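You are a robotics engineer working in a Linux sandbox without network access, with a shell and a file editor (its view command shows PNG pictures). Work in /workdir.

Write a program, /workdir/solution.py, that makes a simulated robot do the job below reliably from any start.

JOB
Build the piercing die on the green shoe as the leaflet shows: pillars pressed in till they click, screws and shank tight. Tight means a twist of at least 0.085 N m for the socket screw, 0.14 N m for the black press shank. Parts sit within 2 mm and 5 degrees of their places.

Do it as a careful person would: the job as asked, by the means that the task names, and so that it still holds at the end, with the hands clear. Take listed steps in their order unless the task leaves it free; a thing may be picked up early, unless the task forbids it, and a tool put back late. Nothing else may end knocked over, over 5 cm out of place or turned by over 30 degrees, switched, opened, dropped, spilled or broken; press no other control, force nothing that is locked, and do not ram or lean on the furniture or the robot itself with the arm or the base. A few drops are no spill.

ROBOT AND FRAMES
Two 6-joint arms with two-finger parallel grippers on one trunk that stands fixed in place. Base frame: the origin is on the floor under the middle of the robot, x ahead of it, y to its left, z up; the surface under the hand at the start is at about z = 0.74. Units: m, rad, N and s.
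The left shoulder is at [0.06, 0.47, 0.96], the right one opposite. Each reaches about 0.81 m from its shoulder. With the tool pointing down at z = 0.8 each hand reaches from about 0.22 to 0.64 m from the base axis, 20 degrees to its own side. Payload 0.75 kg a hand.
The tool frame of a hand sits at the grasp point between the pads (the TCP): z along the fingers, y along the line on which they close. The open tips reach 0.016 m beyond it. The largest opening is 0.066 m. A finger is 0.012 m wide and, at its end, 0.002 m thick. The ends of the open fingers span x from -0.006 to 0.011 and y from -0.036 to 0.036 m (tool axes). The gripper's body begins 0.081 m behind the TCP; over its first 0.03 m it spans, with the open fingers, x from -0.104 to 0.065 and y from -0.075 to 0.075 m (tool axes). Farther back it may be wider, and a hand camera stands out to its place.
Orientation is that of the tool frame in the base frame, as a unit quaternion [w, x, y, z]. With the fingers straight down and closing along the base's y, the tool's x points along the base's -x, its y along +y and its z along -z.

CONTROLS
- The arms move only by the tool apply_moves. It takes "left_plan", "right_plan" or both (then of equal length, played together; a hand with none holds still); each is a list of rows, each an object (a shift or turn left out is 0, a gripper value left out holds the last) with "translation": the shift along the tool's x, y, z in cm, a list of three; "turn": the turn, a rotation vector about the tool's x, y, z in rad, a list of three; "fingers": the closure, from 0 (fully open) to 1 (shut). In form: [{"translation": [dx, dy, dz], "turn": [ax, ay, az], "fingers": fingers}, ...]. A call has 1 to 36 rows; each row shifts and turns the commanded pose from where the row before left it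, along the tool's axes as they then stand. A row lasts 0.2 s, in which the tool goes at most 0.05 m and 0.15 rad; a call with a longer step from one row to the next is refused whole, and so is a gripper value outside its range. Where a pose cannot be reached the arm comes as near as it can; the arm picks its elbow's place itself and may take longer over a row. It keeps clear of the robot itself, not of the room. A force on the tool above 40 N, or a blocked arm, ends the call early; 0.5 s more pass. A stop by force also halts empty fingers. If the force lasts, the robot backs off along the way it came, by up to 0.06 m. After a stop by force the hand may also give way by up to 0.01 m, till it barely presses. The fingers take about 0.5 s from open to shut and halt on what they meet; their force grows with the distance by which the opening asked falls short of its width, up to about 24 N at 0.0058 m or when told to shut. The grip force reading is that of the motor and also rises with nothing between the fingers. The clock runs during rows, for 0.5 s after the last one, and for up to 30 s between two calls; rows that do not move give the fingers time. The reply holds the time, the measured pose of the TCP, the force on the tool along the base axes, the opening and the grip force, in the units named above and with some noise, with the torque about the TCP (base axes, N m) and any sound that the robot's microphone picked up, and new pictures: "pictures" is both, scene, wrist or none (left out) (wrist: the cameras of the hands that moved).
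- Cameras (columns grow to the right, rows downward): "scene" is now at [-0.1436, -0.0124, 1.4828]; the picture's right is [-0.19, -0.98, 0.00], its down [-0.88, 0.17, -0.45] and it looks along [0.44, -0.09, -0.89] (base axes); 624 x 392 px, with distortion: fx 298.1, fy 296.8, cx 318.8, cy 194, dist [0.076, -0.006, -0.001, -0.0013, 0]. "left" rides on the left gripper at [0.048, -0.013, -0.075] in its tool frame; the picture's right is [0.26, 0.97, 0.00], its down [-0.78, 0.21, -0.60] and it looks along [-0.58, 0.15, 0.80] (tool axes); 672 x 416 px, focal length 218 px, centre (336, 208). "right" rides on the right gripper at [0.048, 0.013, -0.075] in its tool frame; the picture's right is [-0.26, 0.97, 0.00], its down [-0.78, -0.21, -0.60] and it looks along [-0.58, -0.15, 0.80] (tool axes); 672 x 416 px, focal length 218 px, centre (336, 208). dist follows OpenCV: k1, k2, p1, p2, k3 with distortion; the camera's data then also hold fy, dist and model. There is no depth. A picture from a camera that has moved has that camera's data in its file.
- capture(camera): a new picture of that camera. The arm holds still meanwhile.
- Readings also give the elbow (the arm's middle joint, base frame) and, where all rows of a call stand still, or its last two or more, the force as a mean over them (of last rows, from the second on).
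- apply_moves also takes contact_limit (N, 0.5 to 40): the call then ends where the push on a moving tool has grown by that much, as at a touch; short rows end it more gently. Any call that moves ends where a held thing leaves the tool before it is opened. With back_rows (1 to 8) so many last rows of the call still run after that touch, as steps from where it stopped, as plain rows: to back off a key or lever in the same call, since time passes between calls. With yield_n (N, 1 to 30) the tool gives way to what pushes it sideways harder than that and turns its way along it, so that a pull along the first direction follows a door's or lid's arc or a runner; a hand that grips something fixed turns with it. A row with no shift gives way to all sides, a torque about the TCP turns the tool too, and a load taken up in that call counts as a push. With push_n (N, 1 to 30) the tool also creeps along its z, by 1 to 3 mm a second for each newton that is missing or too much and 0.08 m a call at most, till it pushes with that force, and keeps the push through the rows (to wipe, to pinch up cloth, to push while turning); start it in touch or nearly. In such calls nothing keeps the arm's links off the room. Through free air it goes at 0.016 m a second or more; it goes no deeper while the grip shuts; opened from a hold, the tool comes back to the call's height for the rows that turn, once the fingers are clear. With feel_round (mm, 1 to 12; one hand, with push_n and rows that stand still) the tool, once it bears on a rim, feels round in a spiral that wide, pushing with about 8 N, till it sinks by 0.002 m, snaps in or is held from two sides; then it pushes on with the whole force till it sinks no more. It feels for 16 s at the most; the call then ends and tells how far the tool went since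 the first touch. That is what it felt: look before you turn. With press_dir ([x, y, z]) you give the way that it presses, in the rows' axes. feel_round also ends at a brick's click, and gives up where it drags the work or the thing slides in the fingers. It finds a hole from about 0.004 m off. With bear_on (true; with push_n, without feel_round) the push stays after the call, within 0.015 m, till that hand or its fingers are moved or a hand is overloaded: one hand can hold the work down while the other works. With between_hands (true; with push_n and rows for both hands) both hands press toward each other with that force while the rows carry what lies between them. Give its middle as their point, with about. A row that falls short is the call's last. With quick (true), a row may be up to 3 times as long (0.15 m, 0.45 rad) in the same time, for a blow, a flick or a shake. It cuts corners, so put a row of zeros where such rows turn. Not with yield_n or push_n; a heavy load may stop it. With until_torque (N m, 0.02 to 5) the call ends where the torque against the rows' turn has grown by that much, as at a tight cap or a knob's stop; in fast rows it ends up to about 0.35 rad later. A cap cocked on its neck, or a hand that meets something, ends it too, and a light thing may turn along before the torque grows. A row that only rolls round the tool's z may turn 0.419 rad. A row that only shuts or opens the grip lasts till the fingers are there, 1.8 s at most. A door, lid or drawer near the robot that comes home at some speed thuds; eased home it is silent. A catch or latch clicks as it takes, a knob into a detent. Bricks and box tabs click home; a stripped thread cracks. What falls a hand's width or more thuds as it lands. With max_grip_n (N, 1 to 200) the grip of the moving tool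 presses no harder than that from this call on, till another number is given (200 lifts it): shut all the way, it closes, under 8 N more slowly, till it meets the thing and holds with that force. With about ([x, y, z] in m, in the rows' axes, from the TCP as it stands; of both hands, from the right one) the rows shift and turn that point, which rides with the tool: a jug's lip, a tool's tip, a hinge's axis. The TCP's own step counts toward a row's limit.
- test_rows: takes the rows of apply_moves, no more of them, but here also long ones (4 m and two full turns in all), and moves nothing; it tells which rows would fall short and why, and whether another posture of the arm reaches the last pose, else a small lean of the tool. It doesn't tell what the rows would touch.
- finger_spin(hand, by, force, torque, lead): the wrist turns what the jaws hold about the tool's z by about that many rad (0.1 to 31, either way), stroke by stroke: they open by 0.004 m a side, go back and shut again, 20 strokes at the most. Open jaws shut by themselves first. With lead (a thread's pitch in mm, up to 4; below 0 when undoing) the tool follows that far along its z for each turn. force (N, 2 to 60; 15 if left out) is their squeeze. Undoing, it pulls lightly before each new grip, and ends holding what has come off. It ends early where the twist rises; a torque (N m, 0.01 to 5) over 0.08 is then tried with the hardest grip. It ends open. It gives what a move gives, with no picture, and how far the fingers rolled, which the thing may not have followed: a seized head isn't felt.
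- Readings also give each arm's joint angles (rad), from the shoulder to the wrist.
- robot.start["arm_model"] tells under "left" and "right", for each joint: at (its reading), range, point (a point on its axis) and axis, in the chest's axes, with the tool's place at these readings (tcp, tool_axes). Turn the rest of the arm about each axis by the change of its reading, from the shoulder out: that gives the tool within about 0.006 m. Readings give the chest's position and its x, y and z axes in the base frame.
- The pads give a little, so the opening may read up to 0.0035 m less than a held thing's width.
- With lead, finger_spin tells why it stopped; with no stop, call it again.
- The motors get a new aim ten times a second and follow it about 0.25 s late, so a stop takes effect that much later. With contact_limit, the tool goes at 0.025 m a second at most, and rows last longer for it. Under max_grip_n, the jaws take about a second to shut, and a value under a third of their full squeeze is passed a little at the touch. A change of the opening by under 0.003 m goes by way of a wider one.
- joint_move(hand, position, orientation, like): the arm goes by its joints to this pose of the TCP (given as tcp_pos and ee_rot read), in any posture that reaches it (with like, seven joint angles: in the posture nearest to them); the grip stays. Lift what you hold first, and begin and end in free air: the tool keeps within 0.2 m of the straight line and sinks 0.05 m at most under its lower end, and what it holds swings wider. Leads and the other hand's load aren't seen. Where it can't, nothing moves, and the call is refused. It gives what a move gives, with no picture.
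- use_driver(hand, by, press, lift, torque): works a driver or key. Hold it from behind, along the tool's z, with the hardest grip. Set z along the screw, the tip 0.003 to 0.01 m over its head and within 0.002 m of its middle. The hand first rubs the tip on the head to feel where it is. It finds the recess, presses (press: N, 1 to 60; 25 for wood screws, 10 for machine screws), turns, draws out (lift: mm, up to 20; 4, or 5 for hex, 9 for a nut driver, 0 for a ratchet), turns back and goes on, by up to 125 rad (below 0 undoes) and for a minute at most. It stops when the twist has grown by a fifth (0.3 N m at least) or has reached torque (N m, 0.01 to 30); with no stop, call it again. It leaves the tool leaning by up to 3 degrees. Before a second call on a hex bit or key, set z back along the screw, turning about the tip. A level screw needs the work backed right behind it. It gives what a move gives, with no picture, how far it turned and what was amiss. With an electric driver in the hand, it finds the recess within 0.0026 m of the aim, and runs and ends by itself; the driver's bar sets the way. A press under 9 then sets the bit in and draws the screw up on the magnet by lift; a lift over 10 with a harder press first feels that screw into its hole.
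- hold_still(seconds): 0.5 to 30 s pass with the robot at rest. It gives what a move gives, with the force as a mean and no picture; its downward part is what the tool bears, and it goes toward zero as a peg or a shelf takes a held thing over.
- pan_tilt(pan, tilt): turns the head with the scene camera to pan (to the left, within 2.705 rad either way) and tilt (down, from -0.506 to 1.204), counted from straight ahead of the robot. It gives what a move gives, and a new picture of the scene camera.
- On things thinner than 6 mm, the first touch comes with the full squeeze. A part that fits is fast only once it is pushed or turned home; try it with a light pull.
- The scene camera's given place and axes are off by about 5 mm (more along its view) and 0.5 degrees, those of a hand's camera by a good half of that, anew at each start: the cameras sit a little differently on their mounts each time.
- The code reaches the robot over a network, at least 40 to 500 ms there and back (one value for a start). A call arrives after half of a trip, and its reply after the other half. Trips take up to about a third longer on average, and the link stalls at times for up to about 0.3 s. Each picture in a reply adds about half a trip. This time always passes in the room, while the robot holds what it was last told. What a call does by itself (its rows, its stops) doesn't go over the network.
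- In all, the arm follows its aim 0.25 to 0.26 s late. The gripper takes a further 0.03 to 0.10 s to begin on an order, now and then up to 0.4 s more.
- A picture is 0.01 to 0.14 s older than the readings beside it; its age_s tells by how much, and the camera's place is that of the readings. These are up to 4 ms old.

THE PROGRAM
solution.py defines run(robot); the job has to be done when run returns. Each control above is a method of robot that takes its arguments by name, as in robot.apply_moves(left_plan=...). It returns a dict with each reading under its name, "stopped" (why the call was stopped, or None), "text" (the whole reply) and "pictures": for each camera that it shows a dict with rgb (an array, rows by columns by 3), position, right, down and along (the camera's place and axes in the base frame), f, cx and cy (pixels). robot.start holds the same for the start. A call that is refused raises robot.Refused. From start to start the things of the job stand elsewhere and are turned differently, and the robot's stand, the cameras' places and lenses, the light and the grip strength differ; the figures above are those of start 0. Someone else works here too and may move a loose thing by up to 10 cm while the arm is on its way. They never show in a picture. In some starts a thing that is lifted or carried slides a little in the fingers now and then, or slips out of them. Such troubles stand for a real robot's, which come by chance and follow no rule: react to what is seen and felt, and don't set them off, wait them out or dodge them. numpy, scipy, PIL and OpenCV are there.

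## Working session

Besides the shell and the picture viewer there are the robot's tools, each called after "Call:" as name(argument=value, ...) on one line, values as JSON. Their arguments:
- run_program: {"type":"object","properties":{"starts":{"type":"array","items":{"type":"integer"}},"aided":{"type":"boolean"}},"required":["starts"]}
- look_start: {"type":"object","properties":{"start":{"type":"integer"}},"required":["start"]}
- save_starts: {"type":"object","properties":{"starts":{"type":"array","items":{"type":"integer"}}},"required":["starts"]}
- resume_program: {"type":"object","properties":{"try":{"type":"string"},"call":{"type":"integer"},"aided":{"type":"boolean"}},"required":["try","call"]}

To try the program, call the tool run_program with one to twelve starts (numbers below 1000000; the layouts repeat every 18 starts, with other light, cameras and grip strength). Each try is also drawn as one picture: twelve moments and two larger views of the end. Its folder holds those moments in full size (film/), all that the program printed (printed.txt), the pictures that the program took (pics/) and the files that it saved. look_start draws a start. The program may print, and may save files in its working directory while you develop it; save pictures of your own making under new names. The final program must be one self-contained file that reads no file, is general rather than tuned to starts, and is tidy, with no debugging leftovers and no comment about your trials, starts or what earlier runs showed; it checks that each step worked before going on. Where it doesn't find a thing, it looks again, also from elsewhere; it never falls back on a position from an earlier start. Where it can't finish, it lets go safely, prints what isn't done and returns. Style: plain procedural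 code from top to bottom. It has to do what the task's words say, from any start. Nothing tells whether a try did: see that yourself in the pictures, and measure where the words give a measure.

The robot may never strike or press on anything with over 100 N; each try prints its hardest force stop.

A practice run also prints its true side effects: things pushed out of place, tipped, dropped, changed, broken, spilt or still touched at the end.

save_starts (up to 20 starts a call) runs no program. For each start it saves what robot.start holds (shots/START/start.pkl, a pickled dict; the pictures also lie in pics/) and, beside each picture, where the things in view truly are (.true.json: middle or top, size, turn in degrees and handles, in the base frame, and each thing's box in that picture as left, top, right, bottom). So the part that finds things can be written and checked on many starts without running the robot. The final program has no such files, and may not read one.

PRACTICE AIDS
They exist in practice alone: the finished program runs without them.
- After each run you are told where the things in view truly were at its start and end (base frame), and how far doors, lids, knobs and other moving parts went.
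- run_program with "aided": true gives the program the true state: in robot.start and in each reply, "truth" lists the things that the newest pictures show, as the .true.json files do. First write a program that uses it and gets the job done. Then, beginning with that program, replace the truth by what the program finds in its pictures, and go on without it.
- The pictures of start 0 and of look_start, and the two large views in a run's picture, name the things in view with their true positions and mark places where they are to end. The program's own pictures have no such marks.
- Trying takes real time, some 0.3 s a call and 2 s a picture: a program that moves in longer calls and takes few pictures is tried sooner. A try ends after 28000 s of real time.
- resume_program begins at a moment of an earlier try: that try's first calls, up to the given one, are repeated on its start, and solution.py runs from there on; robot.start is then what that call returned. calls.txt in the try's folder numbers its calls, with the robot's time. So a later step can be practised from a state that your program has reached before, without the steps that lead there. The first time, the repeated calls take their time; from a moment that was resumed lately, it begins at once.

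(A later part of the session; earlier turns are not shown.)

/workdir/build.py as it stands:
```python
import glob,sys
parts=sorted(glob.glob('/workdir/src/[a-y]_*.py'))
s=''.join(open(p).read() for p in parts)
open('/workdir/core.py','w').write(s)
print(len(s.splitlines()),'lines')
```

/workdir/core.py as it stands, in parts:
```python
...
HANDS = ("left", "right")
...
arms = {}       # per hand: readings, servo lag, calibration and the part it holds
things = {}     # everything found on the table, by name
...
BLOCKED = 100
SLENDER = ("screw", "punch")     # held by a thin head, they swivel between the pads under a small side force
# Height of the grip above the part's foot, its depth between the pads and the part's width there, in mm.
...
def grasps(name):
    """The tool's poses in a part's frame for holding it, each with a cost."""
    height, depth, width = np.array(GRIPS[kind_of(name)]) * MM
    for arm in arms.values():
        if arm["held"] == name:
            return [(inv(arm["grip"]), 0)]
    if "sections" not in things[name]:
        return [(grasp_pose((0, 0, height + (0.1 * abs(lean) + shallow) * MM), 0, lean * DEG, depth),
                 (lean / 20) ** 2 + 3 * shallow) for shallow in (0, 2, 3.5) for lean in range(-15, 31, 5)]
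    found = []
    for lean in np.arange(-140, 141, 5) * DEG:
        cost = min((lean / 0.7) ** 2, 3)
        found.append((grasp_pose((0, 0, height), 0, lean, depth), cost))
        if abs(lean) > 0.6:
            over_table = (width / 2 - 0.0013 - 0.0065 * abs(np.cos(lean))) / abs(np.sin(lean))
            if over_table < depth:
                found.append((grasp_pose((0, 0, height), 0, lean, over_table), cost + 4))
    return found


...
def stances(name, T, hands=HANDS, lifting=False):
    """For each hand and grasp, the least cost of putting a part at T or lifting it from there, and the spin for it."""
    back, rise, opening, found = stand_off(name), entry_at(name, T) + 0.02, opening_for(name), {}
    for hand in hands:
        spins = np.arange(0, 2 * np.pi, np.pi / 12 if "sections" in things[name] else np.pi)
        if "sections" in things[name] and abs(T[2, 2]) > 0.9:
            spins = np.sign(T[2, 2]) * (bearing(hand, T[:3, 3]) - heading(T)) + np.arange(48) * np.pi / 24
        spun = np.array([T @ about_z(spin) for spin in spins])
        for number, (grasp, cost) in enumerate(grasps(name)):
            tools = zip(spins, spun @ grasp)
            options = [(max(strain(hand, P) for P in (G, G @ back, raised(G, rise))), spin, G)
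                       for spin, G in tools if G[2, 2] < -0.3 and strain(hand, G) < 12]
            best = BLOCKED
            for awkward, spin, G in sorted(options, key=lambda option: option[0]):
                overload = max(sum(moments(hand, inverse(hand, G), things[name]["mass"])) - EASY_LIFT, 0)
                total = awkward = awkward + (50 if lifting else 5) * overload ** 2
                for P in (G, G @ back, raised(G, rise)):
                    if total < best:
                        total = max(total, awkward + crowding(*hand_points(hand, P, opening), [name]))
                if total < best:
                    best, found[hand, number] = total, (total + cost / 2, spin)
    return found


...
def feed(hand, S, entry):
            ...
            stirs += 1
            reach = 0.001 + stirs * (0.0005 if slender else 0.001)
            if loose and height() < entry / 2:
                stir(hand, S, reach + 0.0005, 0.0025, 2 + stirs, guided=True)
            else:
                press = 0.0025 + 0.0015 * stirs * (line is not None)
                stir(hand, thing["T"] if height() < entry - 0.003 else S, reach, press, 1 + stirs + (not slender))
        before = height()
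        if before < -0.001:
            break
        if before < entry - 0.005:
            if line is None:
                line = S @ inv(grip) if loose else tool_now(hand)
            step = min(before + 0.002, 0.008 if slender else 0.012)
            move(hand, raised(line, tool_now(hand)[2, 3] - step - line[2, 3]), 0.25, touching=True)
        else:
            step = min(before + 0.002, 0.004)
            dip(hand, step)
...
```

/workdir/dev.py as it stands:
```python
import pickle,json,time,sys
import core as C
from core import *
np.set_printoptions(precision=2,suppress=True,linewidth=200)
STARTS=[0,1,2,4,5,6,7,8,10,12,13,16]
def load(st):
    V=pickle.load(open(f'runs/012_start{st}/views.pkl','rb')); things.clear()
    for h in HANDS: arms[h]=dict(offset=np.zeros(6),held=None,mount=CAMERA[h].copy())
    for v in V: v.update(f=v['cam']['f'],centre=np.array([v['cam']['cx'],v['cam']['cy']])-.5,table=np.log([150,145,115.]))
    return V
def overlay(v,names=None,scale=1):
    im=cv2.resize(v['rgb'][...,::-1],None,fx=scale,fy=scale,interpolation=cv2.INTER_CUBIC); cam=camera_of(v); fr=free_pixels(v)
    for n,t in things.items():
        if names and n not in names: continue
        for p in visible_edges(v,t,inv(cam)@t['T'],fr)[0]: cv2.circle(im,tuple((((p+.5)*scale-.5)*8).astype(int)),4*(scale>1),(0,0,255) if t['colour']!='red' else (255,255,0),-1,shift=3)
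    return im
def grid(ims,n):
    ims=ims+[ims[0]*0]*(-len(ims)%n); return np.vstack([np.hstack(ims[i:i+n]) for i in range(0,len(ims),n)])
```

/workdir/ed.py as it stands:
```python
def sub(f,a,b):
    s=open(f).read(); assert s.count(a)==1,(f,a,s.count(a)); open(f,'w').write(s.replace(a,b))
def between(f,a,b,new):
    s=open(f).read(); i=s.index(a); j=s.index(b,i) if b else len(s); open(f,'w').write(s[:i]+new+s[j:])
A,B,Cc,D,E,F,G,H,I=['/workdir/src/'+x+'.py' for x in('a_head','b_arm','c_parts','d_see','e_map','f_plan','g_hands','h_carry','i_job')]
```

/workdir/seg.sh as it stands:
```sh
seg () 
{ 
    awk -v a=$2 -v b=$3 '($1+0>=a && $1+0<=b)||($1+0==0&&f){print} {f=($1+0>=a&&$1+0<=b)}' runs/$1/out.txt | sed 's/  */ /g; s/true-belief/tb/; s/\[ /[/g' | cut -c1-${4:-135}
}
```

```bash
cd /workdir && cat src/b_arm.py | sed -n '/^def follow/,$p' | head -150; grep -n "clicked" src/*.py
```

```text
def follow(paths, relax=False, touching=False, rub=0.0, fingers=None, **options):
    """Move one or both arms along paths of joint readings. Returns the last reply."""
    plans, ends = {}, {}
    for hand, path in paths.items():
        commands, run, lag = commands_for(hand, path, relax, rub)
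        poses = [forward(hand, q)[0] for q in [arms[hand]["q"] + arms[hand]["lag"]] + commands]
        plans[hand] = [row for A, B in zip(poses, poses[1:]) for row in rows_between(A, B)]
        ends[hand] = commands[-1], run, lag
        if fingers is not None:
            plans[hand].insert(0, {"fingers": float(np.clip(1 - fingers / OPEN, 0, 1))})
    count = max(len(plan) for plan in plans.values())
    before = {hand: arms[hand]["q"] + arms[hand]["lag"] for hand in HANDS}
    for first in range(0, count, 36):
        rows = {hand + "_plan": (plan + [{}] * count)[first:min(first + 36, count)] for hand, plan in plans.items()}
        reply = link["robot"].apply_moves(**rows, **options)
        reply["cut"] = bool(reply["stopped"]) or "out of reach" in reply["text"]
        if reply["cut"]:
            break
    take_readings(reply)
    for hand, arm in arms.items():
        heard = re.findall(r"\b(snap|click|pop)", reply["text"])
        if heard and arm["held"] and kind_of(arm["held"]) == "pillar":
            things[arm["held"]]["clicked"] = heard[-1] != "pop"
        if hand not in paths:
            arm["lag"] = before[hand] - arm["q"]
        elif reply["cut"]:
            arm["lag"] = friction_band(hand, arm["q"])[0]
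        else:
            command, run, lag = ends[hand]
            arm["lag"] = command - arm["q"]
            if not touching:
                arm["lag"] += np.clip(abs(run) / 0.05, 0, 0.8) * np.clip(lag - arm["lag"], -0.015, 0.015)
    for arm in arms.values():
        if arm["held"] and arm["opening"] < 0.003:
            name, arm["held"] = arm["held"], None
            raise Missing(name + " slipped out of the fingers")
    return reply


def paced(postures, pace=1.0):
    """Rows along a line of postures that start and end gently, so that no joint falls behind the others."""
    way = np.r_[0, np.cumsum((abs(np.diff(postures, axis=0)) / PACE).max(1) + 1e-9)] / pace
    count = max(1, int(np.ceil(way[-1] + 3 if way[-1] > 4 else 4 * np.sqrt(way[-1]) - 1)))
    steps = np.minimum(np.minimum(np.arange(count) + 1, count - np.arange(count)), 4)
    at = np.cumsum(steps) / steps.sum() * way[-1]
    return list(np.transpose([np.interp(at, way, joint) for joint in np.transpose(postures)]))


def straight(hand, A, B, pace=1.0):
    """Joint readings along the straight line from tool pose A to tool pose B."""
    d = twist(inv(A) @ B)
    return paced([inverse(hand, A @ nudge(d * share)) for share in np.linspace(0, 1, 9)], pace)


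def move(hand, T, pace=0.6, **options):
    return follow({hand: straight(hand, tool_now(hand), T, pace)}, **options)


def reset_command(hand, T):
    """Go to T by the joints, after which the arm's command is known exactly. Returns whether the robot did so."""
    q = inverse(hand, T)
    q += friction_band(hand, q)[0]
    command = forward(hand, q)[0]
    x, y, z, w = Rotation.from_matrix(command[:3, :3]).as_quat()
    try:
        take_readings(link["robot"].joint_move(hand=hand, position=command[:3, 3].tolist(), orientation=[w, x, y, z],
                                               like=np.insert(q, 2, 0).tolist()))
    except link["robot"].Refused:
        return False
    arms[hand]["lag"] = q - arms[hand]["q"]
    return True


src/b_arm.py:145:            things[arm["held"]]["clicked"] = heard[-1] != "pop"
src/h_carry.py:107:    while height() > 0.0012 and not thing.get("clicked"):
src/h_carry.py:140:        if thing.get("clicked") or thing["T"][2, 3] < lowest:
src/h_carry.py:143:        if depth > 0.015 and not thing.get("clicked"):
src/h_carry.py:145:    return thing.get("clicked", False)
src/h_carry.py:196:        if thing.get("clicked") or -0.004 < height < slack and (not must_click or press_home(hand)):
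src/h_carry.py:256:        return 0 if things[name].get("clicked") else np.inf
```

```bash
cd /workdir && cat src/g_hands.py; grep -n "" runs/049_start171/calls.txt | sed -n '333,342p' | cut -c1-260
```

```text
# ---------------------------------------------------------------- fine moves and looks

PARK = {hand: tool_pose((0.25, 0.48 * SIDE[hand], 1.03), 0, 0) for hand in HANDS}
# Where the left hand looks from (x, y, z, yaw, lean); the right one mirrors it.
OUTLOOKS = [(0.27, 0.30, 1.00, 0, 0), (0.35, 0.27, 0.93, -90, 0), (0.40, 0.28, 0.98, 0, 5),
            (0.50, 0.28, 0.99, 0, 20), (0.48, 0.10, 0.98, -10, 25), (0.45, 0.10, 0.93, -70, 35),
            (0.38, 0.02, 0.93, -90, 10), (0.38, 0.08, 0.97, 0, 12), (0.33, 0.15, 0.93, 20, 30),
            (0.36, 0.15, 0.93, 80, 0), (0.29, 0.06, 0.97, 0, 0), (0.36, 0.12, 0.93, -50, -15)]


def view_in(reply, hand):
    picture = reply["pictures"][hand]
    return dict(hand=hand, q=arms[hand]["q"].copy(), opening=arms[hand]["opening"], rgb=picture["rgb"], f=picture["f"],
                centre=np.array([picture["cx"], picture["cy"]]) - 0.5, table=np.log([150, 145, 115.0]))


def stay(hand, rows=1, **options):
    return follow({hand: [arms[hand]["q"]] * rows}, touching=True, **options)


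def look(hand):
    return view_in(stay(hand, pictures="wrist"), hand)


def settle(hand, T, tolerance):
    """Take out what the joints' friction has left of the way to T. Returns the distance that remains."""
    for _ in range(3):
        shift, turn = np.linalg.norm(twist(inv(tool_now(hand)) @ T).reshape(2, 3), axis=1)
        if shift < tolerance and turn < 0.012 or shift > 0.02:
            break
        follow({hand: [inverse(hand, T)]}, relax=True)
    return np.linalg.norm((tool_now(hand) - T)[:3, 3])


def travel(hand, T, fingers=None):
    """Go to T over everything that stands between; the fingers take their opening before the way down."""
    for _ in range(3):
        path, above = route(hand, T)
        if not follow({hand: path})["cut"]:
            if not follow({hand: straight(hand, above, T)}, True, fingers=fingers)["cut"]:
                return
        reset_command(hand, raised(tool_now(hand), 0.01))
    raise Trouble(f"the way of the {hand} arm is blocked")


def park(but=None):
    for hand in HANDS:
        if hand != but and np.linalg.norm((tool_now(hand) - PARK[hand])[:3, 3]) > 0.05:
            travel(hand, PARK[hand])


def side_view(hand, point):
    """A view of a point on the die from low down, in which heights show well."""
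    poses = [about_z(-SIDE[hand] * yaw * DEG, point) @ tool_pose((-0.015 - rise, 0, rise), 0, 25 * DEG)
             for yaw in range(0, 61, 10) for rise in (0.03, 0.05, 0.08, 0.12)]
    travel(hand, min(poses, key=lambda T: strain(hand, T) + crowding(*hand_points(hand, T, OPEN)) + 60 * T[2, 3]), OPEN)
    return look(hand)


def close_views(point):
    """Pictures of a point from close by, from up to three sides."""
    options, views, yaws = [], [], np.arange(-8, 8) * np.pi / 8
    for hand, yaw, lean, rise in itertools.product(HANDS, yaws, (0, 20, 40), (0.08, 0.12, 0.16)):
        T = about_z(yaw, point) @ tool_pose((-0.05 - 0.001 * lean, 0, rise), 0, lean * DEG)
        if strain(hand, T) < 4:
            eye = (T @ arms[hand]["mount"])[:3, 3]
            hidden = any(hides(thing, carry(inv(thing["T"]), [point]), carry(inv(thing["T"]), eye))[0]
                         for thing in things.values())
            cost = strain(hand, T) + crowding(*hand_points(hand, T, OPEN)) + 40 * rise + 6 * hidden
            options.append((cost, hand, yaw, T))
    while options and len(views) < 3:
        cost, hand, yaw, T = min(options, key=lambda option: option[0])
        if cost > 16:
            break
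        park(but=hand)
        travel(hand, T, OPEN)
        views.append(look(hand))
        options = [option for option in options if abs(wrapped(option[2] - yaw)) > 0.7]
    return views


def survey(again):
    """Pictures of the whole table from both hands. Each time again they are taken from other places."""
    dx, dy, dz = [(0, 0, 0), (-0.03, 0.04, 0.01), (0, -0.04, 0.03)][again % 3]
    views = []
    for hand in HANDS:
        park()
        for x, y, z, yaw, lean in OUTLOOKS:
            T = tool_pose((x + dx, (y + dy) * SIDE[hand], z + dz), yaw * DEG * SIDE[hand], lean * DEG)
            path = paced([arms[hand]["q"], inverse(hand, T)])
            views.append(view_in(follow({hand: path}, True, fingers=OPEN, pictures="wrist"), hand))
    park()
    return views


def refit(view, thing, spread):
    """Take a thing's pose from a close view, if that shows it."""
    result = fit(view, thing, spread)
    if result["score"] > 0.48:
        thing["T"] = result["T"]
    return result["score"] > 0.48


def refit_die(view, shift=1.5, yaw=0.6):
    """Take the die's pose from a close view; the farther off it is found, the better it has to show."""
    best = dict(T=things["shoe"]["T"], score=0)
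    for widen, enough in ((1, 0.48), (4, 0.62), (10, 0.65)):
        if best["score"] < 0.68:
            result = fit(view, die(), spread_of(shift * widen, 1.5, 0.25, yaw * widen))
            if result["score"] > max(enough, best["score"] + 0.08) and result["count"] > 45:
                best = result
    move_die(best["T"])
    return best["score"] > 0


def relocate_die(views):
    """Take the die's pose from a survey, whether it has been pushed a little or far."""
    found = [locate(views, die(), things["shoe"]["T"], spread_of(shift, 0.5, 0.2, 0.4 * shift)) for shift in (3, 15)]
    move_die(max(found, key=lambda entry: entry[1])[0])


def find_die(hand, shift=1.5, yaw=0.6):
    """Look where the die is; returns the view."""
    view = look(hand)
    refit_die(view, shift, yaw)
    return view


def refit_held(view):
    """Measure how the part sits in the fingers; it can slide along the pads and swivel between them.

    Returns whether it sits much as it did."""
    arm, tool = arms[view["hand"]], tool_now(view["hand"])
    thing = things[arm["held"]]
    best = dict(T=thing["T"], score=0.7 if kind_of(arm["held"]) == "screw" else 0.4)
    trials = [(0.7, 1, 0), (2.5, 4, 0), (7, 14, 0)] + [(5, 10, angle) for angle in (-25, 25, -50, 50, -75, 75)]
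    seen, count, pads = 0, None, pose((0.0015, 0, 0.01))
    for slide, swivel, angle in trials:
        if best["score"] > 0.8 or angle and seen > 0.45 or seen > 0.45 and count < 30:
            break
        G = inv(arm["grip"]) @ pads @ about_y(angle * DEG)
        lever = np.block([[G[:3, :3], np.cross(G[:3, 3], G[:3, :3].T).T], [np.zeros((3, 3)), G[:3, :3]]])
        spread = np.diag(np.r_[np.r_[slide, 1, slide] * MM, np.r_[1, swivel, 1] * DEG] ** 2)
        if "sections" in thing:     # a round part slides along its axis
            spread[:3, :3] = (np.outer(G[2, :3], G[2, :3]) * slide ** 2 + np.eye(3) * 0.5) * MM ** 2
        result = fit(view, thing, lever @ spread @ lever.T, tool @ pads @ inv(G))
        count = count or result["count"] + 1
        if not angle:
            result["score"] *= min(1.2 * result["count"] / count, 1)
            seen = max(seen, result["score"])
        best = result if result["score"] > max(best["score"] + 0.04, 0.62 * bool(angle)) else best
    change = twist(inv(thing["T"]) @ best["T"])
    thing["T"], arm["grip"] = best["T"], inv(tool) @ best["T"]
    return np.linalg.norm(change[:3]) < 0.008 and np.linalg.norm(change[3:]) < 6 * DEG


def wrist_step(hand, point, shift, yaw=0.0):
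    """Joint readings that shift a point of the tool sideways and turn it about the vertical, by the wrist alone."""
    T, J = forward(hand, arms[hand]["q"] + arms[hand]["offset"])
    slide = J[:3, 3:] + np.cross(J[3:, 3:].T, point - T[:3, 3]).T
    A = np.vstack([slide[:2], 0.06 * J[5, 3:]])
    step = np.linalg.solve(A.T @ A + 0.008 ** 2 * np.eye(3), A.T @ np.r_[shift[:2], 0.06 * yaw])
    return arms[hand]["q"] + np.r_[0, 0, 0, step]


def elbow_step(hand, point, shift):
    """Joint readings that shift a point of the tool a little, without the shoulder and its wide friction band."""
    T, J = forward(hand, arms[hand]["q"] + arms[hand]["offset"])
    slide = J[:3, 2:5] + np.cross(J[3:, 2:5].T, point - T[:3, 3]).T
    step = np.linalg.solve(slide.T @ slide + 0.008 ** 2 * np.eye(3), slide.T @ shift)
    return arms[hand]["q"] + np.r_[0, 0, step, 0]


def wrapped(angle):
    return (angle + np.pi) % (2 * np.pi) - np.pi


def sunk(hand, q, depth):
    """Joint readings lower by depth through the shoulder alone, which presses without twisting the hand."""
    return q + [0, depth / np.hypot(*(tool_now(hand)[:2, 3] - SHOULDER[hand][:2])), 0, 0, 0, 0]


def off_aim(hand, aim):
    """Where the foot of the held part is, and the shift and turn that it lacks to its aim."""
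    thing = things[arms[hand]["held"]]
    yaw = 0.0 if "sections" in thing else wrapped(heading(aim) - heading(thing["T"]))
    return thing["T"][:3, 3], aim[:2, 3] - thing["T"][:2, 3], yaw


def trim(hand, aim):
    """Bring the held part over its aim by the wrist."""
    for _ in range(2):
        foot, shift, yaw = off_aim(hand, aim)
        if np.hypot(*shift) + 0.06 * abs(yaw) < 0.7 * MM:
            break
        follow({hand: [wrist_step(hand, foot, shift, yaw)]}, touching=True)


def stir(hand, aim, reach, press, turns=3, guided=False):
    """Rub the held part round its aim in a growing spiral while bearing on it lightly.

    Until a hole guides it, a slender part is rubbed only along the line on which the fingers close,
    where it cannot swivel."""
    foot, shift, yaw = off_aim(hand, aim)
    name, across = arms[hand]["held"], tool_now(hand)[:2, 1]
    sway = 0.0 if "sections" in things[name] else min(reach / 0.2, 0.7 * DEG)
    start, path = random.uniform(0, 2 * np.pi), []
    for k in range(1, 6 * turns + 1):
        share, angle = k / (6 * turns), start + k * np.pi / 3
        circle = reach * share * np.array([np.cos(angle), np.sin(angle)])
        if kind_of(name) in SLENDER and not guided:
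            circle = across * (across @ circle)
        turn = yaw + sway * np.sqrt(share) * np.sin(1.4 * k)
        path.append(sunk(hand, wrist_step(hand, foot, shift + circle, turn), press))
    path += [sunk(hand, wrist_step(hand, foot, shift, yaw), press)] * 2
    return follow({hand: path}, touching=True, rub=1.0)


def dip(hand, depth):
    return follow({hand: [sunk(hand, arms[hand]["q"], depth * share) for share in (0.3, 0.65, 1)]}, touching=True)


333:333 742.3 s apply_moves
334:334 749.3 s apply_moves
335:335 750.2 s apply_moves
336:336 758.1 s apply_moves
337:337 759.0 s apply_moves
338:338 760.2 s apply_moves
339:339 761.4 s apply_moves
340:340 762.6 s apply_moves
341:341 763.8 s apply_moves
342:342 767.2 s apply_moves
```

```bash
cd /workdir && cat t61.py; python t61.py 049_start185 713 719 left; python t61.py 049_start185 762 770 left; python t61.py 049_start185 684 692 left; ls runs/049_start185/views | sort -n | awk -F. '$1>680 && $1<775' | tr '\n' ' '
```

```text
import sys,pickle,numpy as np
import core as C
from core import *
np.set_printoptions(precision=1,suppress=True,linewidth=200)
run,a,b,hand=sys.argv[1],int(sys.argv[2]),int(sys.argv[3]),sys.argv[4]
import glob,os
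vs=sorted(int(os.path.basename(p)[:-4]) for p in glob.glob(f'runs/{run}/views/*.pkl'))
v,ar,th=pickle.load(open(f'runs/{run}/views/{max(x for x in vs if x<=a)}.pkl','rb')); arms.update(ar); things.update(th)
f=open(f'runs/{run}/calls.pkl','rb')
while True:
    try: n,k,kw,r=pickle.load(f)
    except EOFError: break
    if a<=n<=b:
        for h in HANDS: arms[h]['held']=None
        take_readings(r); T=tool_now(hand)@pose((0,0,.016)); 
        plan=kw.get(hand+'_plan',[])
        print(n,'%.1f'%r['time_s'],k,len(plan),[round(p['fingers'],2) for p in plan if 'fingers' in p],'tip',T[:3,3]*1e3,'z',T[:3,2]*100,'F',np.round(r[hand+'_ft_force']),'o%.1f'%(r[hand+'_opening']*1e3),'g%.0f'%r[hand+'_gripper_force'],'q',np.round(arms[hand]['q'],2).tolist() if len(sys.argv)>5 else '',str(r.get('stopped') or '')[:40])
713 1528.7 apply_moves 7 [0.57] tip [638.3 165.5 836.1] z [ 53.8 -19.4 -82. ] F [-8.  4. -1.] o28.6 g0 q  
714 1529.5 apply_moves 1 [] tip [638.1 165.  836.2] z [ 53.8 -19.5 -82. ] F [-4.  3. -3.] o28.6 g0 q  
715 1532.7 apply_moves 13 [] tip [662.3 157.2 805.3] z [ 53.9 -19.9 -81.9] F [-11.   6.  -1.] o28.6 g0 q  
716 1533.9 apply_moves 3 [] tip [660.8 157.3 802.2] z [ 53.7 -19.7 -82. ] F [-8.  5. -1.] o28.6 g0 q  
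717 1535.2 apply_moves 2 [1.0] tip [662.2 156.5 805.4] z [ 54.5 -20.  -81.5] F [ 4. -2.  1.] o0.2 g24 q  
718 1536.4 apply_moves 3 [] tip [661.9 156.7 805. ] z [ 54.3 -19.8 -81.6] F [-8.  4. -2.] o0.2 g24 q  
719 1539.9 apply_moves 12 [0.57] tip [638.  164.2 835. ] z [ 54.1 -19.8 -81.7] F [ 19. -11.  -4.] o29.1 g0 q  
762 1700.4 apply_moves 5 [0.57] tip [648.1 166.1 842.4] z [ 49.2 -25.6 -83.2] F [-12.   7.  -2.] o29.1 g0 q  
763 1701.2 apply_moves 1 [] tip [648.2 165.9 842.8] z [ 49.2 -25.6 -83.2] F [-11.   6.  -1.] o29.1 g0 q  
764 1702.4 apply_moves 3 [] tip [646.  164.6 838.3] z [ 48.3 -25.2 -83.8] F [-10.   6.  -2.] o29.1 g0 q  
765 1705.6 apply_moves 13 [] tip [669.1 153.3 803.7] z [ 48.7 -25.5 -83.5] F [ 4. -2. -0.] o29.1 g0 q  
766 1707.0 apply_moves 3 [] tip [667.5 154.5 801.9] z [ 48.1 -25.3 -83.9] F [ 3. -1. -2.] o29.1 g0 q  
767 1708.1 apply_moves 2 [1.0] tip [667.4 154.4 801.9] z [ 48.1 -25.3 -83.9] F [0. 1. 0.] o11.7 g31 q  
768 1709.7 apply_moves 5 [] tip [666.1 155.2 825.1] z [ 48.1 -24.9 -84.1] F [ 4. -2. -7.] o11.7 g31 q  
769 1711.3 apply_moves 5 [] tip [665.6 155.6 848.5] z [ 47.8 -25.  -84.2] F [ 1. -0. -7.] o0.0 g24 q  
770 1712.2 apply_moves 36 [] tip [667.3 155.2 862.3] z [ 48.8 -25.4 -83.5] F [ 2. -0.  4.] o0.0 g24 q  stopped in row 2 (left hand): the held t
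684 1478.5 apply_moves 6 [0.57] tip [634.2 193.6 838. ] z [ 31.2 -15.  -93.8] F [-4.  2. -2.] o28.6 g0 q  
685 1479.3 apply_moves 1 [] tip [634.3 193.6 838.2] z [ 31.2 -15.  -93.8] F [-5.  2. -2.] o28.6 g0 q  
686 1482.3 apply_moves 12 [] tip [646.9 186.8 799.3] z [ 31.1 -15.2 -93.8] F [-8.  4. -2.] o28.6 g0 q  
687 1483.5 apply_moves 3 [] tip [646.9 187.3 797.9] z [ 30.9 -15.  -93.9] F [-15.   7.  -1.] o28.6 g0 q  
688 1484.7 apply_moves 3 [] tip [647.9 186.7 800.9] z [ 30.9 -14.8 -94. ] F [-16.   7.  -1.] o28.6 g0 q  
689 1485.8 apply_moves 3 [] tip [647.6 187.3 799.3] z [ 30.7 -15.1 -94. ] F [-14.   6.  -1.] o28.6 g0 q  
690 1487.0 apply_moves 2 [1.0] tip [648.3 187.2 801.1] z [ 30.9 -15.  -93.9] F [-17.   9.  -0.] o11.7 g31 q  
691 1488.5 apply_moves 5 [] tip [648.1 187.1 822.5] z [ 30.8 -14.7 -94. ] F [ 3. -2. -7.] o11.7 g31 q  
692 1490.1 apply_moves 5 [] tip [648.1 186.9 842.6] z [ 30.4 -14.9 -94.1] F [ 1. -1. -8.] o11.7 g31 q  
682.pkl 685.pkl 693.pkl 696.pkl 711.pkl 714.pkl 724.pkl 725.pkl 726.pkl 727.pkl 728.pkl 729.pkl 730.pkl 731.pkl 732.pkl 733.pkl 734.pkl 735.pkl 738.pkl 739.pkl 740.pkl 741.pkl 742.pkl 743.pkl 744.pkl 745.pkl 746.pkl 747.pkl 748.pkl 749.pkl 754.pkl 757.pkl 760.pkl 763.pkl 
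```

```bash
cd /workdir && grep -l "heard: pop" runs/0[234]*/out.txt | wc -l; for f in $(grep -l "heard: pop" runs/0[34]*/out.txt); do echo $f; grep -E -B2 "heard.*pop" $f | cut -c1-120; done | head -120; cat t62.py; cat t44.py
```

```text
6
runs/034_start2/out.txt
 330  789     = feed -5.7
 330  789    draw_out left [352.2 -44.8 745.5]
 331  791     # apply_moves None ['heard: pop']
runs/034_start79/out.txt
 438 1251     = settle 2.2
 443 1259    draw_out right [346.7 -45.3 749.4]
 444 1261     # apply_moves None ['heard: pop']
runs/043_start153/out.txt
 436 1011      = move [82.  -0.2  6.1] tilt 0.4 F[-7. 14.  0.] tz-0.03 o15.4
 436 1011     = feed 0.6
 437 1013    # apply_moves None ['heard: pop']
runs/044_start153/out.txt
 431 1009      = move [82.6  0.2  5.8] tilt 1.3 F[ 2.  0. -7.] tz0.06 o15.0
 431 1009     = feed 0.3
 432 1010    # apply_moves None ['heard: pop']
runs/049_start171/out.txt
 346  776     = press_home False
 346  776    draw_out left [348.8 -79.7 745.5]
 347  778     # apply_moves None ['heard: pop']
--
 422  982      = move [-84.3  -1.4   6. ] tilt 0.7 F[ 4. -7.  6.] tz0.00 o15.3
 422  982     = feed 0.5
 423  983    # apply_moves None ['heard: pop']
--
 436 1010    # apply_moves None ['heard: snap']
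 436 1010    draw_out left [346.9  87.7 746.3]
 437 1011     # apply_moves None ['heard: pop']
--
 450 1034      = move [-84.   -1.    5.5] tilt 0.6 F[  9. -11. -10.] tz0.03 o15.1
 450 1034     = feed -0.0
 451 1036    # apply_moves None ['heard: pop']
# show views with overlay: t62.py RUN/N ... [names=]
import sys,pickle
from core import *
import core as C
from dev import *
def view(run,n):
    v,a,t=pickle.load(open(f'runs/{run}/views/{n}.pkl','rb')); arms.clear(); arms.update(a); things.clear(); things.update(t); v['rgb']=cv2.imdecode(v['rgb'],1); return v
if __name__=='__main__':
    ims=[]
    for a in sys.argv[2:]:
        run,n=a.split('/'); v=view(run,int(n)); ims.append(overlay(v,sys.argv[1].split(','),1)[:370])
    while len(ims)%2: ims.append(ims[0]*0)
    cv2.imwrite('v/a.png',np.vstack([np.hstack(ims[i:i+2]) for i in range(0,len(ims),2)]))
from t43 import *
ims=[]
for a in sys.argv[1:]:
    run,n=a.split('/'); v=view(run,int(n)); name=arms[v['hand']]['held']; things[name].update(KINDS[kind_of(name)]); th=things[name]; T0=th['T']
    u=project(v,carry(inv(camera_of(v))@T0,(0,0,th["size"][2]*.62))).astype(int); s=4
    crop=lambda im:im[(u[1]-50)*s:(u[1]+50)*s,(u[0]-50)*s:(u[0]+50)*s]
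    A=crop(overlay(v,['x'],s)); B=crop(overlay(v,[name],s)); C.refit_held(v); D=crop(overlay(v,[name],s)); ims.append(np.vstack([A,D]))
cv2.imwrite('v/a.png',np.hstack(ims))
```

```bash
cd /workdir && grep -h -E "pick_up (punch|screw|shank|spring|pillar) .*lean -?(3[5-9]|[4-9][0-9])" runs/0[34]*/out.txt /dev/null -H | cut -c1-100 | head -50; . seg.sh; seg 049_start171 446 480 150 | head -50
```

```text
runs/031_start39/out.txt: 472 1098   pick_up punch 4 left c5.7 lean -35
runs/031_start39/out.txt: 499 1154   pick_up punch 4 left c5.5 lean -35
runs/031_start39/out.txt: 612 1381   pick_up punch 4 left c5.5 lean -35
runs/031_start44/out.txt: 119  334   pick_up screw 2 left c2.1 lean 35
runs/031_start44/out.txt: 215  514   pick_up screw 2 left c5.1 lean -35
runs/031_start44/out.txt: 255  665   pick_up screw 2 left c8.2 lean -35
runs/031_start45/out.txt: 419 1084   pick_up spring 2 right c1.9 lean 35
runs/031_start45/out.txt: 495 1276   pick_up punch 4 left c5.5 lean 35
runs/031_start46/out.txt: 621 1418   pick_up punch 1 left c5.4 lean 35
runs/031_start49/out.txt: 433 1112   pick_up punch 4 right c5.3 lean -35
runs/031_start49/out.txt: 563 1391   pick_up punch 4 right c5.2 lean -35
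runs/033_start59/out.txt: 243  619   pick_up screw 1 right c3.6 lean 35
runs/033_start59/out.txt: 614 1475   pick_up shank right c6.4 lean 45
runs/033_start62/out.txt: 151  452   pick_up screw 2 left c2.1 lean 35
runs/033_start62/out.txt: 218  599   pick_up screw 1 left c2.9 lean 35
runs/034_start12/out.txt: 607 1514   pick_up shank right c4.8 lean 45
runs/034_start2/out.txt: 600 1352   pick_up shank right c11.2 lean 55
runs/034_start55/out.txt: 367  985   pick_up spring 2 left c2.2 lean 35
runs/034_start70/out.txt: 446 1115   pick_up spring 2 right c7.8 lean 50
runs/034_start77/out.txt: 288  814   pick_up screw 1 right c3.6 lean 35
runs/034_start77/out.txt: 335  981   pick_up screw 1 right c19.5 lean 85 spare
runs/034_start77/out.txt: 354 1043   pick_up screw 1 right c6.3 lean -40
runs/034_start79/out.txt: 406 1146   pick_up pillar 1 left c10.7 lean -60
runs/034_start79/out.txt: 601 1779   pick_up spring 1 left c3.3 lean -55
runs/034_start79/out.txt: 673 2001   pick_up spring 2 left c8.5 lean -65
runs/034_start81/out.txt: 354 1072   pick_up pillar 1 left c12.1 lean -60
runs/035_start91/out.txt: 458 1315   pick_up spring 1 left c2.2 lean 35
runs/037_start110/out.txt: 598 1447   pick_up shank right c12.3 lean -50
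runs/037_start112/out.txt: 313  747   pick_up pillar 2 left c1.7 lean 35
runs/037_start112/out.txt: 546 1302   pick_up punch 4 left c5.8 lean 35
runs/037_start112/out.txt: 587 1457   pick_up punch 4 left c5.7 lean 35
runs/037_start114/out.txt: 416 1007   pick_up spring 1 left c4.5 lean 50
runs/037_start116/out.txt: 167  576   pick_up screw 2 left c2.2 lean 35
runs/037_start116/out.txt: 244  767   pick_up screw 1 left c2.8 lean 35
runs/037_start117/out.txt: 386  967   pick_up spring 2 right c2.0 lean 35
runs/037_start120/out.txt: 628 1766   pick_up shank right c3.6 lean 45
runs/037_start124/out.txt: 491 1112   pick_up spring 2 right c7.7 lean 50
runs/037_start124/out.txt: 528 1260   pick_up spring 2 left c6.6 lean 50
runs/041_start127/out.txt: 382  918   pick_up screw 1 right c6.4 lean 50
runs/041_start127/out.txt: 537 1253   pick_up spring 2 left c2.2 lean 35
runs/041_start142/out.txt: 508 1248   pick_up spring 2 right c7.7 lean 50
runs/041_start142/out.txt: 566 1473   pick_up spring 2 right c8.2 lean 50
runs/041_start148/out.txt: 317  675   pick_up pillar 2 left c1.7 lean 35
runs/041_start148/out.txt: 567 1173   pick_up punch 4 left c5.8 lean 35
runs/041_start149/out.txt: 285  692   pick_up screw 2 right c3.6 lean 35
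runs/041_start149/out.txt: 590 1309   pick_up punch 4 left c5.6 lean 35
runs/041_start149/out.txt: 652 1518   pick_up punch 4 left c5.8 lean 40
runs/041_start160/out.txt: 433  972   pick_up spring 2 right c16.5 lean 60
runs/043_start145/out.txt: 449 1007   pick_up spring 1 left c2.2 lean 35
runs/043_start146/out.txt: 619 1388   pick_up shank right c10.6 lean -50
 446 1026 = stir 2.0 2.5 [-85.1 -1.9 16.1] tilt 0.7 F[-1. -1. 3.] tz-0.06 o15.1
 447 1028 = move [-85.7 -2.8 6.8] tilt 0.8 F[1. -3. 7.] tz0.03 o15.1
 448 1029 = move [-84.1 -1.1 6.8] tilt 0.5 F[-2. 2. 6.] tz0.03 o15.1
 449 1033 # apply_moves None ['heard: snap']
 449 1033 = stir 2.0 4.0 [-83.9 -1. 5.3] tilt 0.7 F[-5. 5. 4.] tz-0.01 o15.1
 450 1034 = move [-84. -1. 5.5] tilt 0.6 F[9. -11. -10.] tz0.03 o15.1
 450 1034 = feed -0.0
 451 1036 # apply_moves None ['heard: pop']
 454 1040 fit die s0.78 n314 [-0.8 -0.1 0.2] tb [-0.6 -1. 11. ] z
 454 1040 fit pillar 2 s0.79 n134 [-0. 0.1 2.1 -0.3 -0.2 0. ] tb [-0.6 -0.6 -1.6] z[0.746, 0.856] tilt 0 yaw -145.0
 454 1040 side_view left [0.3 0.1 0.9]
 457 1047 fit die s0.82 n611 [1.3 -0.2 0.1] tb [-2. -0.9 11. ] z
 457 1047 fit pillar 2 s0.67 n140 [-0.2 0.4 0.5 -0.2 0.1 -0. ] tb [-1.7 -0.4 0. ] z[0.746, 0.856] tilt 0 yaw -145.0
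 457 1047 pick_up pillar 2 left c0.0 lean 0
 460 1055 fit pillar 2 s0.79 n132 [-0.6 0.4 0.1 0. 0. -0. ] tb [-1.1 -0.7 -0.1] z[0.746, 0.856] tilt 0 yaw -145.0
 460 1055 = settle 1.8
 462 1059 draw_out left [346.9 87.7 746.1]
 463 1061 = move [-83. -0.2 32.9] tilt 0.4 F[0. -1. -9.] tz0.00 o15.0
 464 1062 held pillar 2 0.69 0.70 0.69 [-0.1 -0.1 0.5 -0.3 -0.1 -0. ] tb [-0.6 -1.3 -0.7] z[0.773, 0.883] tilt 0 yaw -145.0
 464 1062 set_down left [-83. 0. 5.5] True
 467 1066 held pillar 2 0.71 0.71 0.71 [0.2 -0.1 0.2 0.1 -0.4 0. ] tb [-1.5 -0.9 -1.1] z[0.781, 0.892] tilt 0 yaw -145.0
 467 1066 fit die s0.75 n281 [-0.4 0.3 -0.2] tb [-1.6 -1.2 11. ] z
 467 1066 feed left [347.6 87.2 745.5] 16.5
 469 1069 = trim [-81.1 1.3 26. ] tilt 0.5 F[2. -3. 2.] tz0.06 o15.0
 470 1070 = dip 7.0 [-83.5 -0.2 19.4] tilt 0.3 F[-1. 0. 2.] tz0.01 o15.0
 471 1071 = dip 4.0 [-84.1 -1.2 16. ] tilt 0.7 F[-7. 8. 1.] tz0.05 o15.0
 472 1072 = move [-83.4 -0.7 6.6] tilt 0.7 F[1. -2. 6.] tz0.05 o15.0
 472 1072 = feed 1.1
 472 1072 press_home left
 473 1074 # apply_moves None ['heard: snap']
 473 1074 = dip 8.0 [-83.7 -0.8 5.6] tilt 0.8 F[-3. 3. 13.] tz0.05 o15.0
 473 1074 = press_home True
 477 1080 fit die s0.79 n319 [-0.5 0.1 0.2] tb [-1. -1.3 11. ] z
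 477 1080 fit pillar 2 s0.79 n134 [0.2 0. 2. -0.3 -0.2 0. ] tb [0. -1.7 -2.5] z[0.745, 0.855] tilt 0 yaw -145.0
 477 1080 = off_seat 0.0
 477 1080 = off_seat 0.0
 477 1080 == STATE step 6 spring
 477 1080 bring spring 2 [-83. 0. 26.] 0.0 None
 477 1080 pick_up spring 2 right c1.1 lean 25
```

```bash
cd /workdir && sed -n '1,/^def follow/p' src/b_arm.py
```

```text
# ---------------------------------------------------------------- the arms

SHOULDER = {hand: np.array([0.06, 0.47 * SIDE[hand], 0.96]) for hand in HANDS}
UPPER_ARM = np.array([0.05955, 0, 0.3])
FOREARM, HAND_LENGTH = 0.3, 0.1997
REACH = 0.589
JOINT_LOW = np.array([-2.9, -1.7, 0.1, -2.2, 0.18, -2.99])
JOINT_HIGH = np.array([2.9, 1.215, 3.0, 2.2, 2.1, 2.99])
PACE = np.array([0.075, 0.05, 0.06, 0.13, 0.13, 0.14])
OPEN = 0.066
EASY_LIFT = 11.0    # the moment that a shoulder raises with ease, in N m; it stalls at some 11.6


def forward(hand, q):
    """The tool's pose at joint angles q, and its Jacobian."""
    s = -SIDE[hand]
    base = about_z(s * q[0], SHOULDER[hand])
    upper = base @ about_y(q[1])
    fore = upper @ about_y(q[2], UPPER_ARM)
    roll = fore @ about_z(s * q[3], (0, 0, FOREARM))
    bend = roll @ about_y(q[4])
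    tool = bend @ about_z(s * q[5], (0, 0, HAND_LENGTH))
    axes = np.array([s * base[:3, 2], upper[:3, 1], fore[:3, 1], s * roll[:3, 2], bend[:3, 1], s * tool[:3, 2]])
    levers = tool[:3, 3] - np.array([link[:3, 3] for link in (base, upper, fore, roll, bend, tool)])
    return tool, np.vstack([np.cross(axes, levers).T, axes.T])


def wrist_of(hand, T):
    return T[:3, 3] - HAND_LENGTH * T[:3, 2] - SHOULDER[hand]


def bearing(hand, point):
    return np.arctan2(point[1] - SHOULDER[hand][1], point[0] - SHOULDER[hand][0])


def inverse(hand, T):
    """The joint readings at which the tool truly is at T, or as near as the arm reaches."""
    s, wrist = -SIDE[hand], wrist_of(hand, T)
    upper, kink = np.linalg.norm(UPPER_ARM), np.arctan2(UPPER_ARM[0], UPPER_ARM[2])
    far = min(np.linalg.norm(wrist), REACH + 0.004)
    elbow = np.arccos(np.clip((far ** 2 - upper ** 2 - FOREARM ** 2) / (2 * upper * FOREARM), -1, 1))
    swing = np.arctan2(wrist[1], wrist[0])
    lift = (np.arctan2(np.hypot(*wrist[:2]), wrist[2]) - kink
            - np.arctan2(FOREARM * np.sin(elbow), upper + FOREARM * np.cos(elbow)))
    M = (about_z(swing) @ about_y(lift + elbow + kink))[:3, :3].T @ T[:3, :3]
    q = np.array([s * swing, lift, elbow + kink, s * np.arctan2(M[1, 2], M[0, 2]),
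                  np.arccos(np.clip(M[2, 2], -1, 1)), s * np.arctan2(M[2, 1], -M[2, 0])])
    return np.clip(q - arms[hand]["offset"], JOINT_LOW - 0.05, JOINT_HIGH + 0.05)


def strain(hand, T):
    """How awkward a pose is for an arm; infinite where it cannot take it."""
    far = np.linalg.norm(wrist_of(hand, T))
    if far > REACH:
        return np.inf
    q = inverse(hand, T)
    if (q < JOINT_LOW).any() or (q > JOINT_HIGH).any():
        return np.inf
    beyond = np.maximum([(far - 0.55) / 0.03, (q[1] - 1.1) / 0.08, (0.7 - q[4]) / 0.25], 0)
    return beyond @ beyond + 0.3 * (q[3] / min(q[4], 1)) ** 2 + 0.1 * q[5] ** 2


def tool_now(hand):
    return forward(hand, arms[hand]["q"] + arms[hand]["offset"])[0]


def take_readings(reply):
    """Keep a reply's readings; the fine TCP reading sharpens the coarse joint angles."""
    for hand in HANDS:
        q = np.delete(reply[hand + "_joint angles"], 2)
        T, J = forward(hand, q)
        J = J[:3]
        q += J.T @ np.linalg.solve(J @ J.T + 0.004 * np.eye(3), reply[hand + "_tcp_pos"] - T[:3, 3])
        arms[hand].update(q=q, opening=reply[hand + "_opening"])
        if arms[hand]["held"]:
            things[arms[hand]["held"]]["T"] = tool_now(hand) @ arms[hand]["grip"]


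def moments(hand, q, mass):
    """The moments on the shoulder of the arm's own weight and of a mass in its hand."""
    T = forward(hand, q)[0]
    return (2.3 * np.sin(q[1] + 0.2) + 11.4 * np.hypot(*wrist_of(hand, T)[:2]),
            mass * 9.81 * np.hypot(*(T[:2, 3] - SHOULDER[hand][:2])))


def friction_band(hand, q):
    """Middle and half width of the band by which each joint trails its command."""
    held = arms[hand]["held"]
    weight, load = moments(hand, q, things[held]["mass"] if held else 0.0)
    middle = np.array([0, -3.6 * weight - 5.2 * load, -3.0 - 2.3 * load, 0, -1.0, 0])
    half = np.array([2.8, 9.5 + 1.5 * weight + 2.0 * load, 7.0, 2.8, 3.8, 3.2])
    return middle * 1e-3, half * 1e-3


def rows_between(A, B):
    """The rows for apply_moves that take the commanded pose from A to B."""
    step = twist(inv(A) @ B)
    if abs(step[:5]).max() < 1e-6 and abs(step[5]) < 0.419:
        return [{"turn": [0, 0, float(step[5])]}]
    count = int(max(np.linalg.norm(step[:3]) / 0.048, np.linalg.norm(step[3:]) / 0.145)) + 1
    shifts = [pose(turn=-step[3:] * k / count)[:3, :3] @ step[:3] * 100 / count for k in range(count)]
    return [{"translation": shift.tolist(), "turn": (step[3:] / count).tolist()} for shift in shifts]


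def commands_for(hand, path, relax, rub):
    """Joint commands that lead each joint by its friction band, so that the readings follow the path."""
    arm = arms[hand]
    middle, half = friction_band(hand, arm["q"])
    lead = np.clip((arm["lag"] - middle) / half, -1, 1)
    last, run, commands = arm["q"].copy(), np.zeros(6), []
    for q in path:
        step = np.where(abs(q - last) > 0.0006, q - last, 0)
        run = np.where(step * run < 0, step, run + step)
        lead = np.where(step != 0, np.sign(step), lead)
        last += step
        middle, half = friction_band(hand, q)
        commands.append(q + middle + lead * half + np.sign(step) * rub * np.array([0, 0, 0, 8, 5, 10]) * 1e-3)
    if relax:
        commands += [commands[-1], path[-1] + middle]
    return commands, run, middle + (not relax) * lead * half


def follow(paths, relax=False, touching=False, rub=0.0, fingers=None, **options):
```

```bash
cd /workdir && cat > e23.py <<'EOF'
from ed import *
sub(B,'''    before = {hand: arms[hand]["q"] + arms[hand]["lag"] for hand in HANDS}
''','''    before, heard = {hand: arms[hand]["q"] + arms[hand]["lag"] for hand in HANDS}, []
''')
sub(B,'''        reply["cut"] = bool(reply["stopped"]) or "out of reach" in reply["text"]
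''','''        reply["cut"] = bool(reply["stopped"]) or "out of reach" in reply["text"]
        heard += re.findall(r"\\b(snap|click|pop)", reply["text"])
''')
sub(B,'''        heard = re.findall(r"\\b(snap|click|pop)", reply["text"])
        if heard and arm''','''        if heard and arm''')
sub(H,'''        if before < -0.001:
            break''','''        if before < -0.001 or thing.get("clicked"):
            break''')
sub(F,'''SLENDER = (''','''SHALLOW = 4     # the cost of a grasp with the very tips, which is only for lifting a thin part that lies
SLENDER = (''')
sub(F,'lean, over_table), cost + 4))','lean, over_table), cost + SHALLOW))')
sub(F,'''    for hand in hands:
        spins = np.arange(0, 2 * np.pi, np.pi / 12 if "sections" in things[name] else np.pi)
        if "sections" in things[name] and abs(T[2, 2]) > 0.9:
''','''    standing = "sections" in things[name] and abs(T[2, 2]) > 0.9
    for hand in hands:
        spins = np.arange(0, 2 * np.pi, np.pi / 12 if "sections" in things[name] else np.pi)
        if standing:
''')
sub(F,'''            tools = zip(spins, spun @ grasp)
''','''            tools = [] if lifting and standing and cost >= SHALLOW else zip(spins, spun @ grasp)
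''')
EOF
python e23.py && python build.py && awk 'length>120' core.py; grep -h -o "heard: [a-z ,]*" runs/0[34]*/out.txt | sort | uniq -c; sed -n '/def go/,$p' harness.py | head -70; grep -H "STATE step 12" runs/04[159]_start*/out.txt | head -50 | cut -c1-70
```

```text
2144 lines
      8 heard: pop
    190 heard: snap
     15 heard: thud
      1 heard: thud, thud, thud
def go(robot,resume=None,until=None,ending=True,drops={},names=()):
    S['drop_names']=names
    sys.stdout=open('out.txt','w',buffering=1); install(); w=Wrap(robot)
    if drops: S['drop_from']=drops.get(layout(robot),99); P('layout',layout(robot),'drops from',S['drop_from'])
    try:
        if resume:
            if len(resume)==3:
                _,_,a,t,tt,n=pickle.load(open('/workdir/runs/%s/lost_%d.pkl'%resume[:2],'rb')); more=dict(step=resume[2],home=None)
            else: a,t,tt,n,more=pickle.load(open('/workdir/runs/%s/state_%d.pkl'%resume,'rb'))
            S['n']=n; S['home']=more['home']
            for k in t: t[k].update(KINDS[kind_of(k)])
            for k in t:
                for kind,seat,_ in STEPS:
                    if 'seat' in t[k] and kind==kind_of(k) and np.allclose(t[k]['seat'][:2,3],np.array(seat[:2])*MM): t[k]['seat']=seat_at(*seat)
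            link['robot']=w; arms.update(a); things.update(t); table_top.update(tt)
            try:
                if more['step']<0: C.draw_near()
                for step in STEPS[max(more['step'],0):until]: C.do_step(*step)
            except Trouble as e: P('TROUBLE',e)
            if until is not None and until<len(STEPS): save('until',step=until,home=S['home'])
            elif ending: C.let_go(); C.push_back(S['home']); C.park()
        else: C.run(w)
    except BaseException: traceback.print_exc(file=sys.stdout)
    P('END cpu %.0f'%time.process_time())
runs/041_start127/out.txt: 676 1541  == STATE step 12 punch
runs/041_start141/out.txt: 530 1184  == STATE step 12 punch
runs/041_start142/out.txt: 722 1818  == STATE step 12 punch
runs/041_start144/out.txt: 528 1195  == STATE step 12 punch
runs/041_start148/out.txt: 567 1173  == STATE step 12 punch
runs/041_start149/out.txt: 590 1309  == STATE step 12 punch
runs/041_start155/out.txt: 543 1213  == STATE step 12 punch
runs/041_start159/out.txt: 704 1490  == STATE step 12 punch
runs/045_start157/out.txt: 605 1323  == STATE step 12 punch
runs/045_start170/out.txt: 602 1267  == STATE step 12 punch
runs/045_start171/out.txt: 800 1781  == STATE step 12 punch
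runs/045_start173/out.txt: 550 1310  == STATE step 12 punch
runs/045_start174/out.txt: 561 1300  == STATE step 12 punch
runs/045_start175/out.txt: 643 1449  == STATE step 12 punch
runs/045_start176/out.txt: 651 1418  == STATE step 12 punch
runs/045_start177/out.txt: 567 1413  == STATE step 12 punch
runs/045_start180/out.txt: 724 1764  == STATE step 12 punch
runs/045_start181/out.txt: 616 1398  == STATE step 12 punch
runs/049_start157/out.txt: 577 1211  == STATE step 12 punch
runs/049_start171/out.txt: 660 1436  == STATE step 12 punch
runs/049_start173/out.txt: 553 1327  == STATE step 12 punch
runs/049_start177/out.txt: 562 1335  == STATE step 12 punch
runs/049_start178/out.txt: 657 1400  == STATE step 12 punch
runs/049_start179/out.txt: 570 1220  == STATE step 12 punch
runs/049_start181/out.txt: 677 1510  == STATE step 12 punch
runs/049_start182/out.txt: 614 1282  == STATE step 12 punch
runs/049_start183/out.txt: 554 1143  == STATE step 12 punch
runs/049_start184/out.txt: 579 1152  == STATE step 12 punch
runs/049_start185/out.txt: 711 1520  == STATE step 12 punch
runs/049_start186/out.txt: 600 1262  == STATE step 12 punch
```

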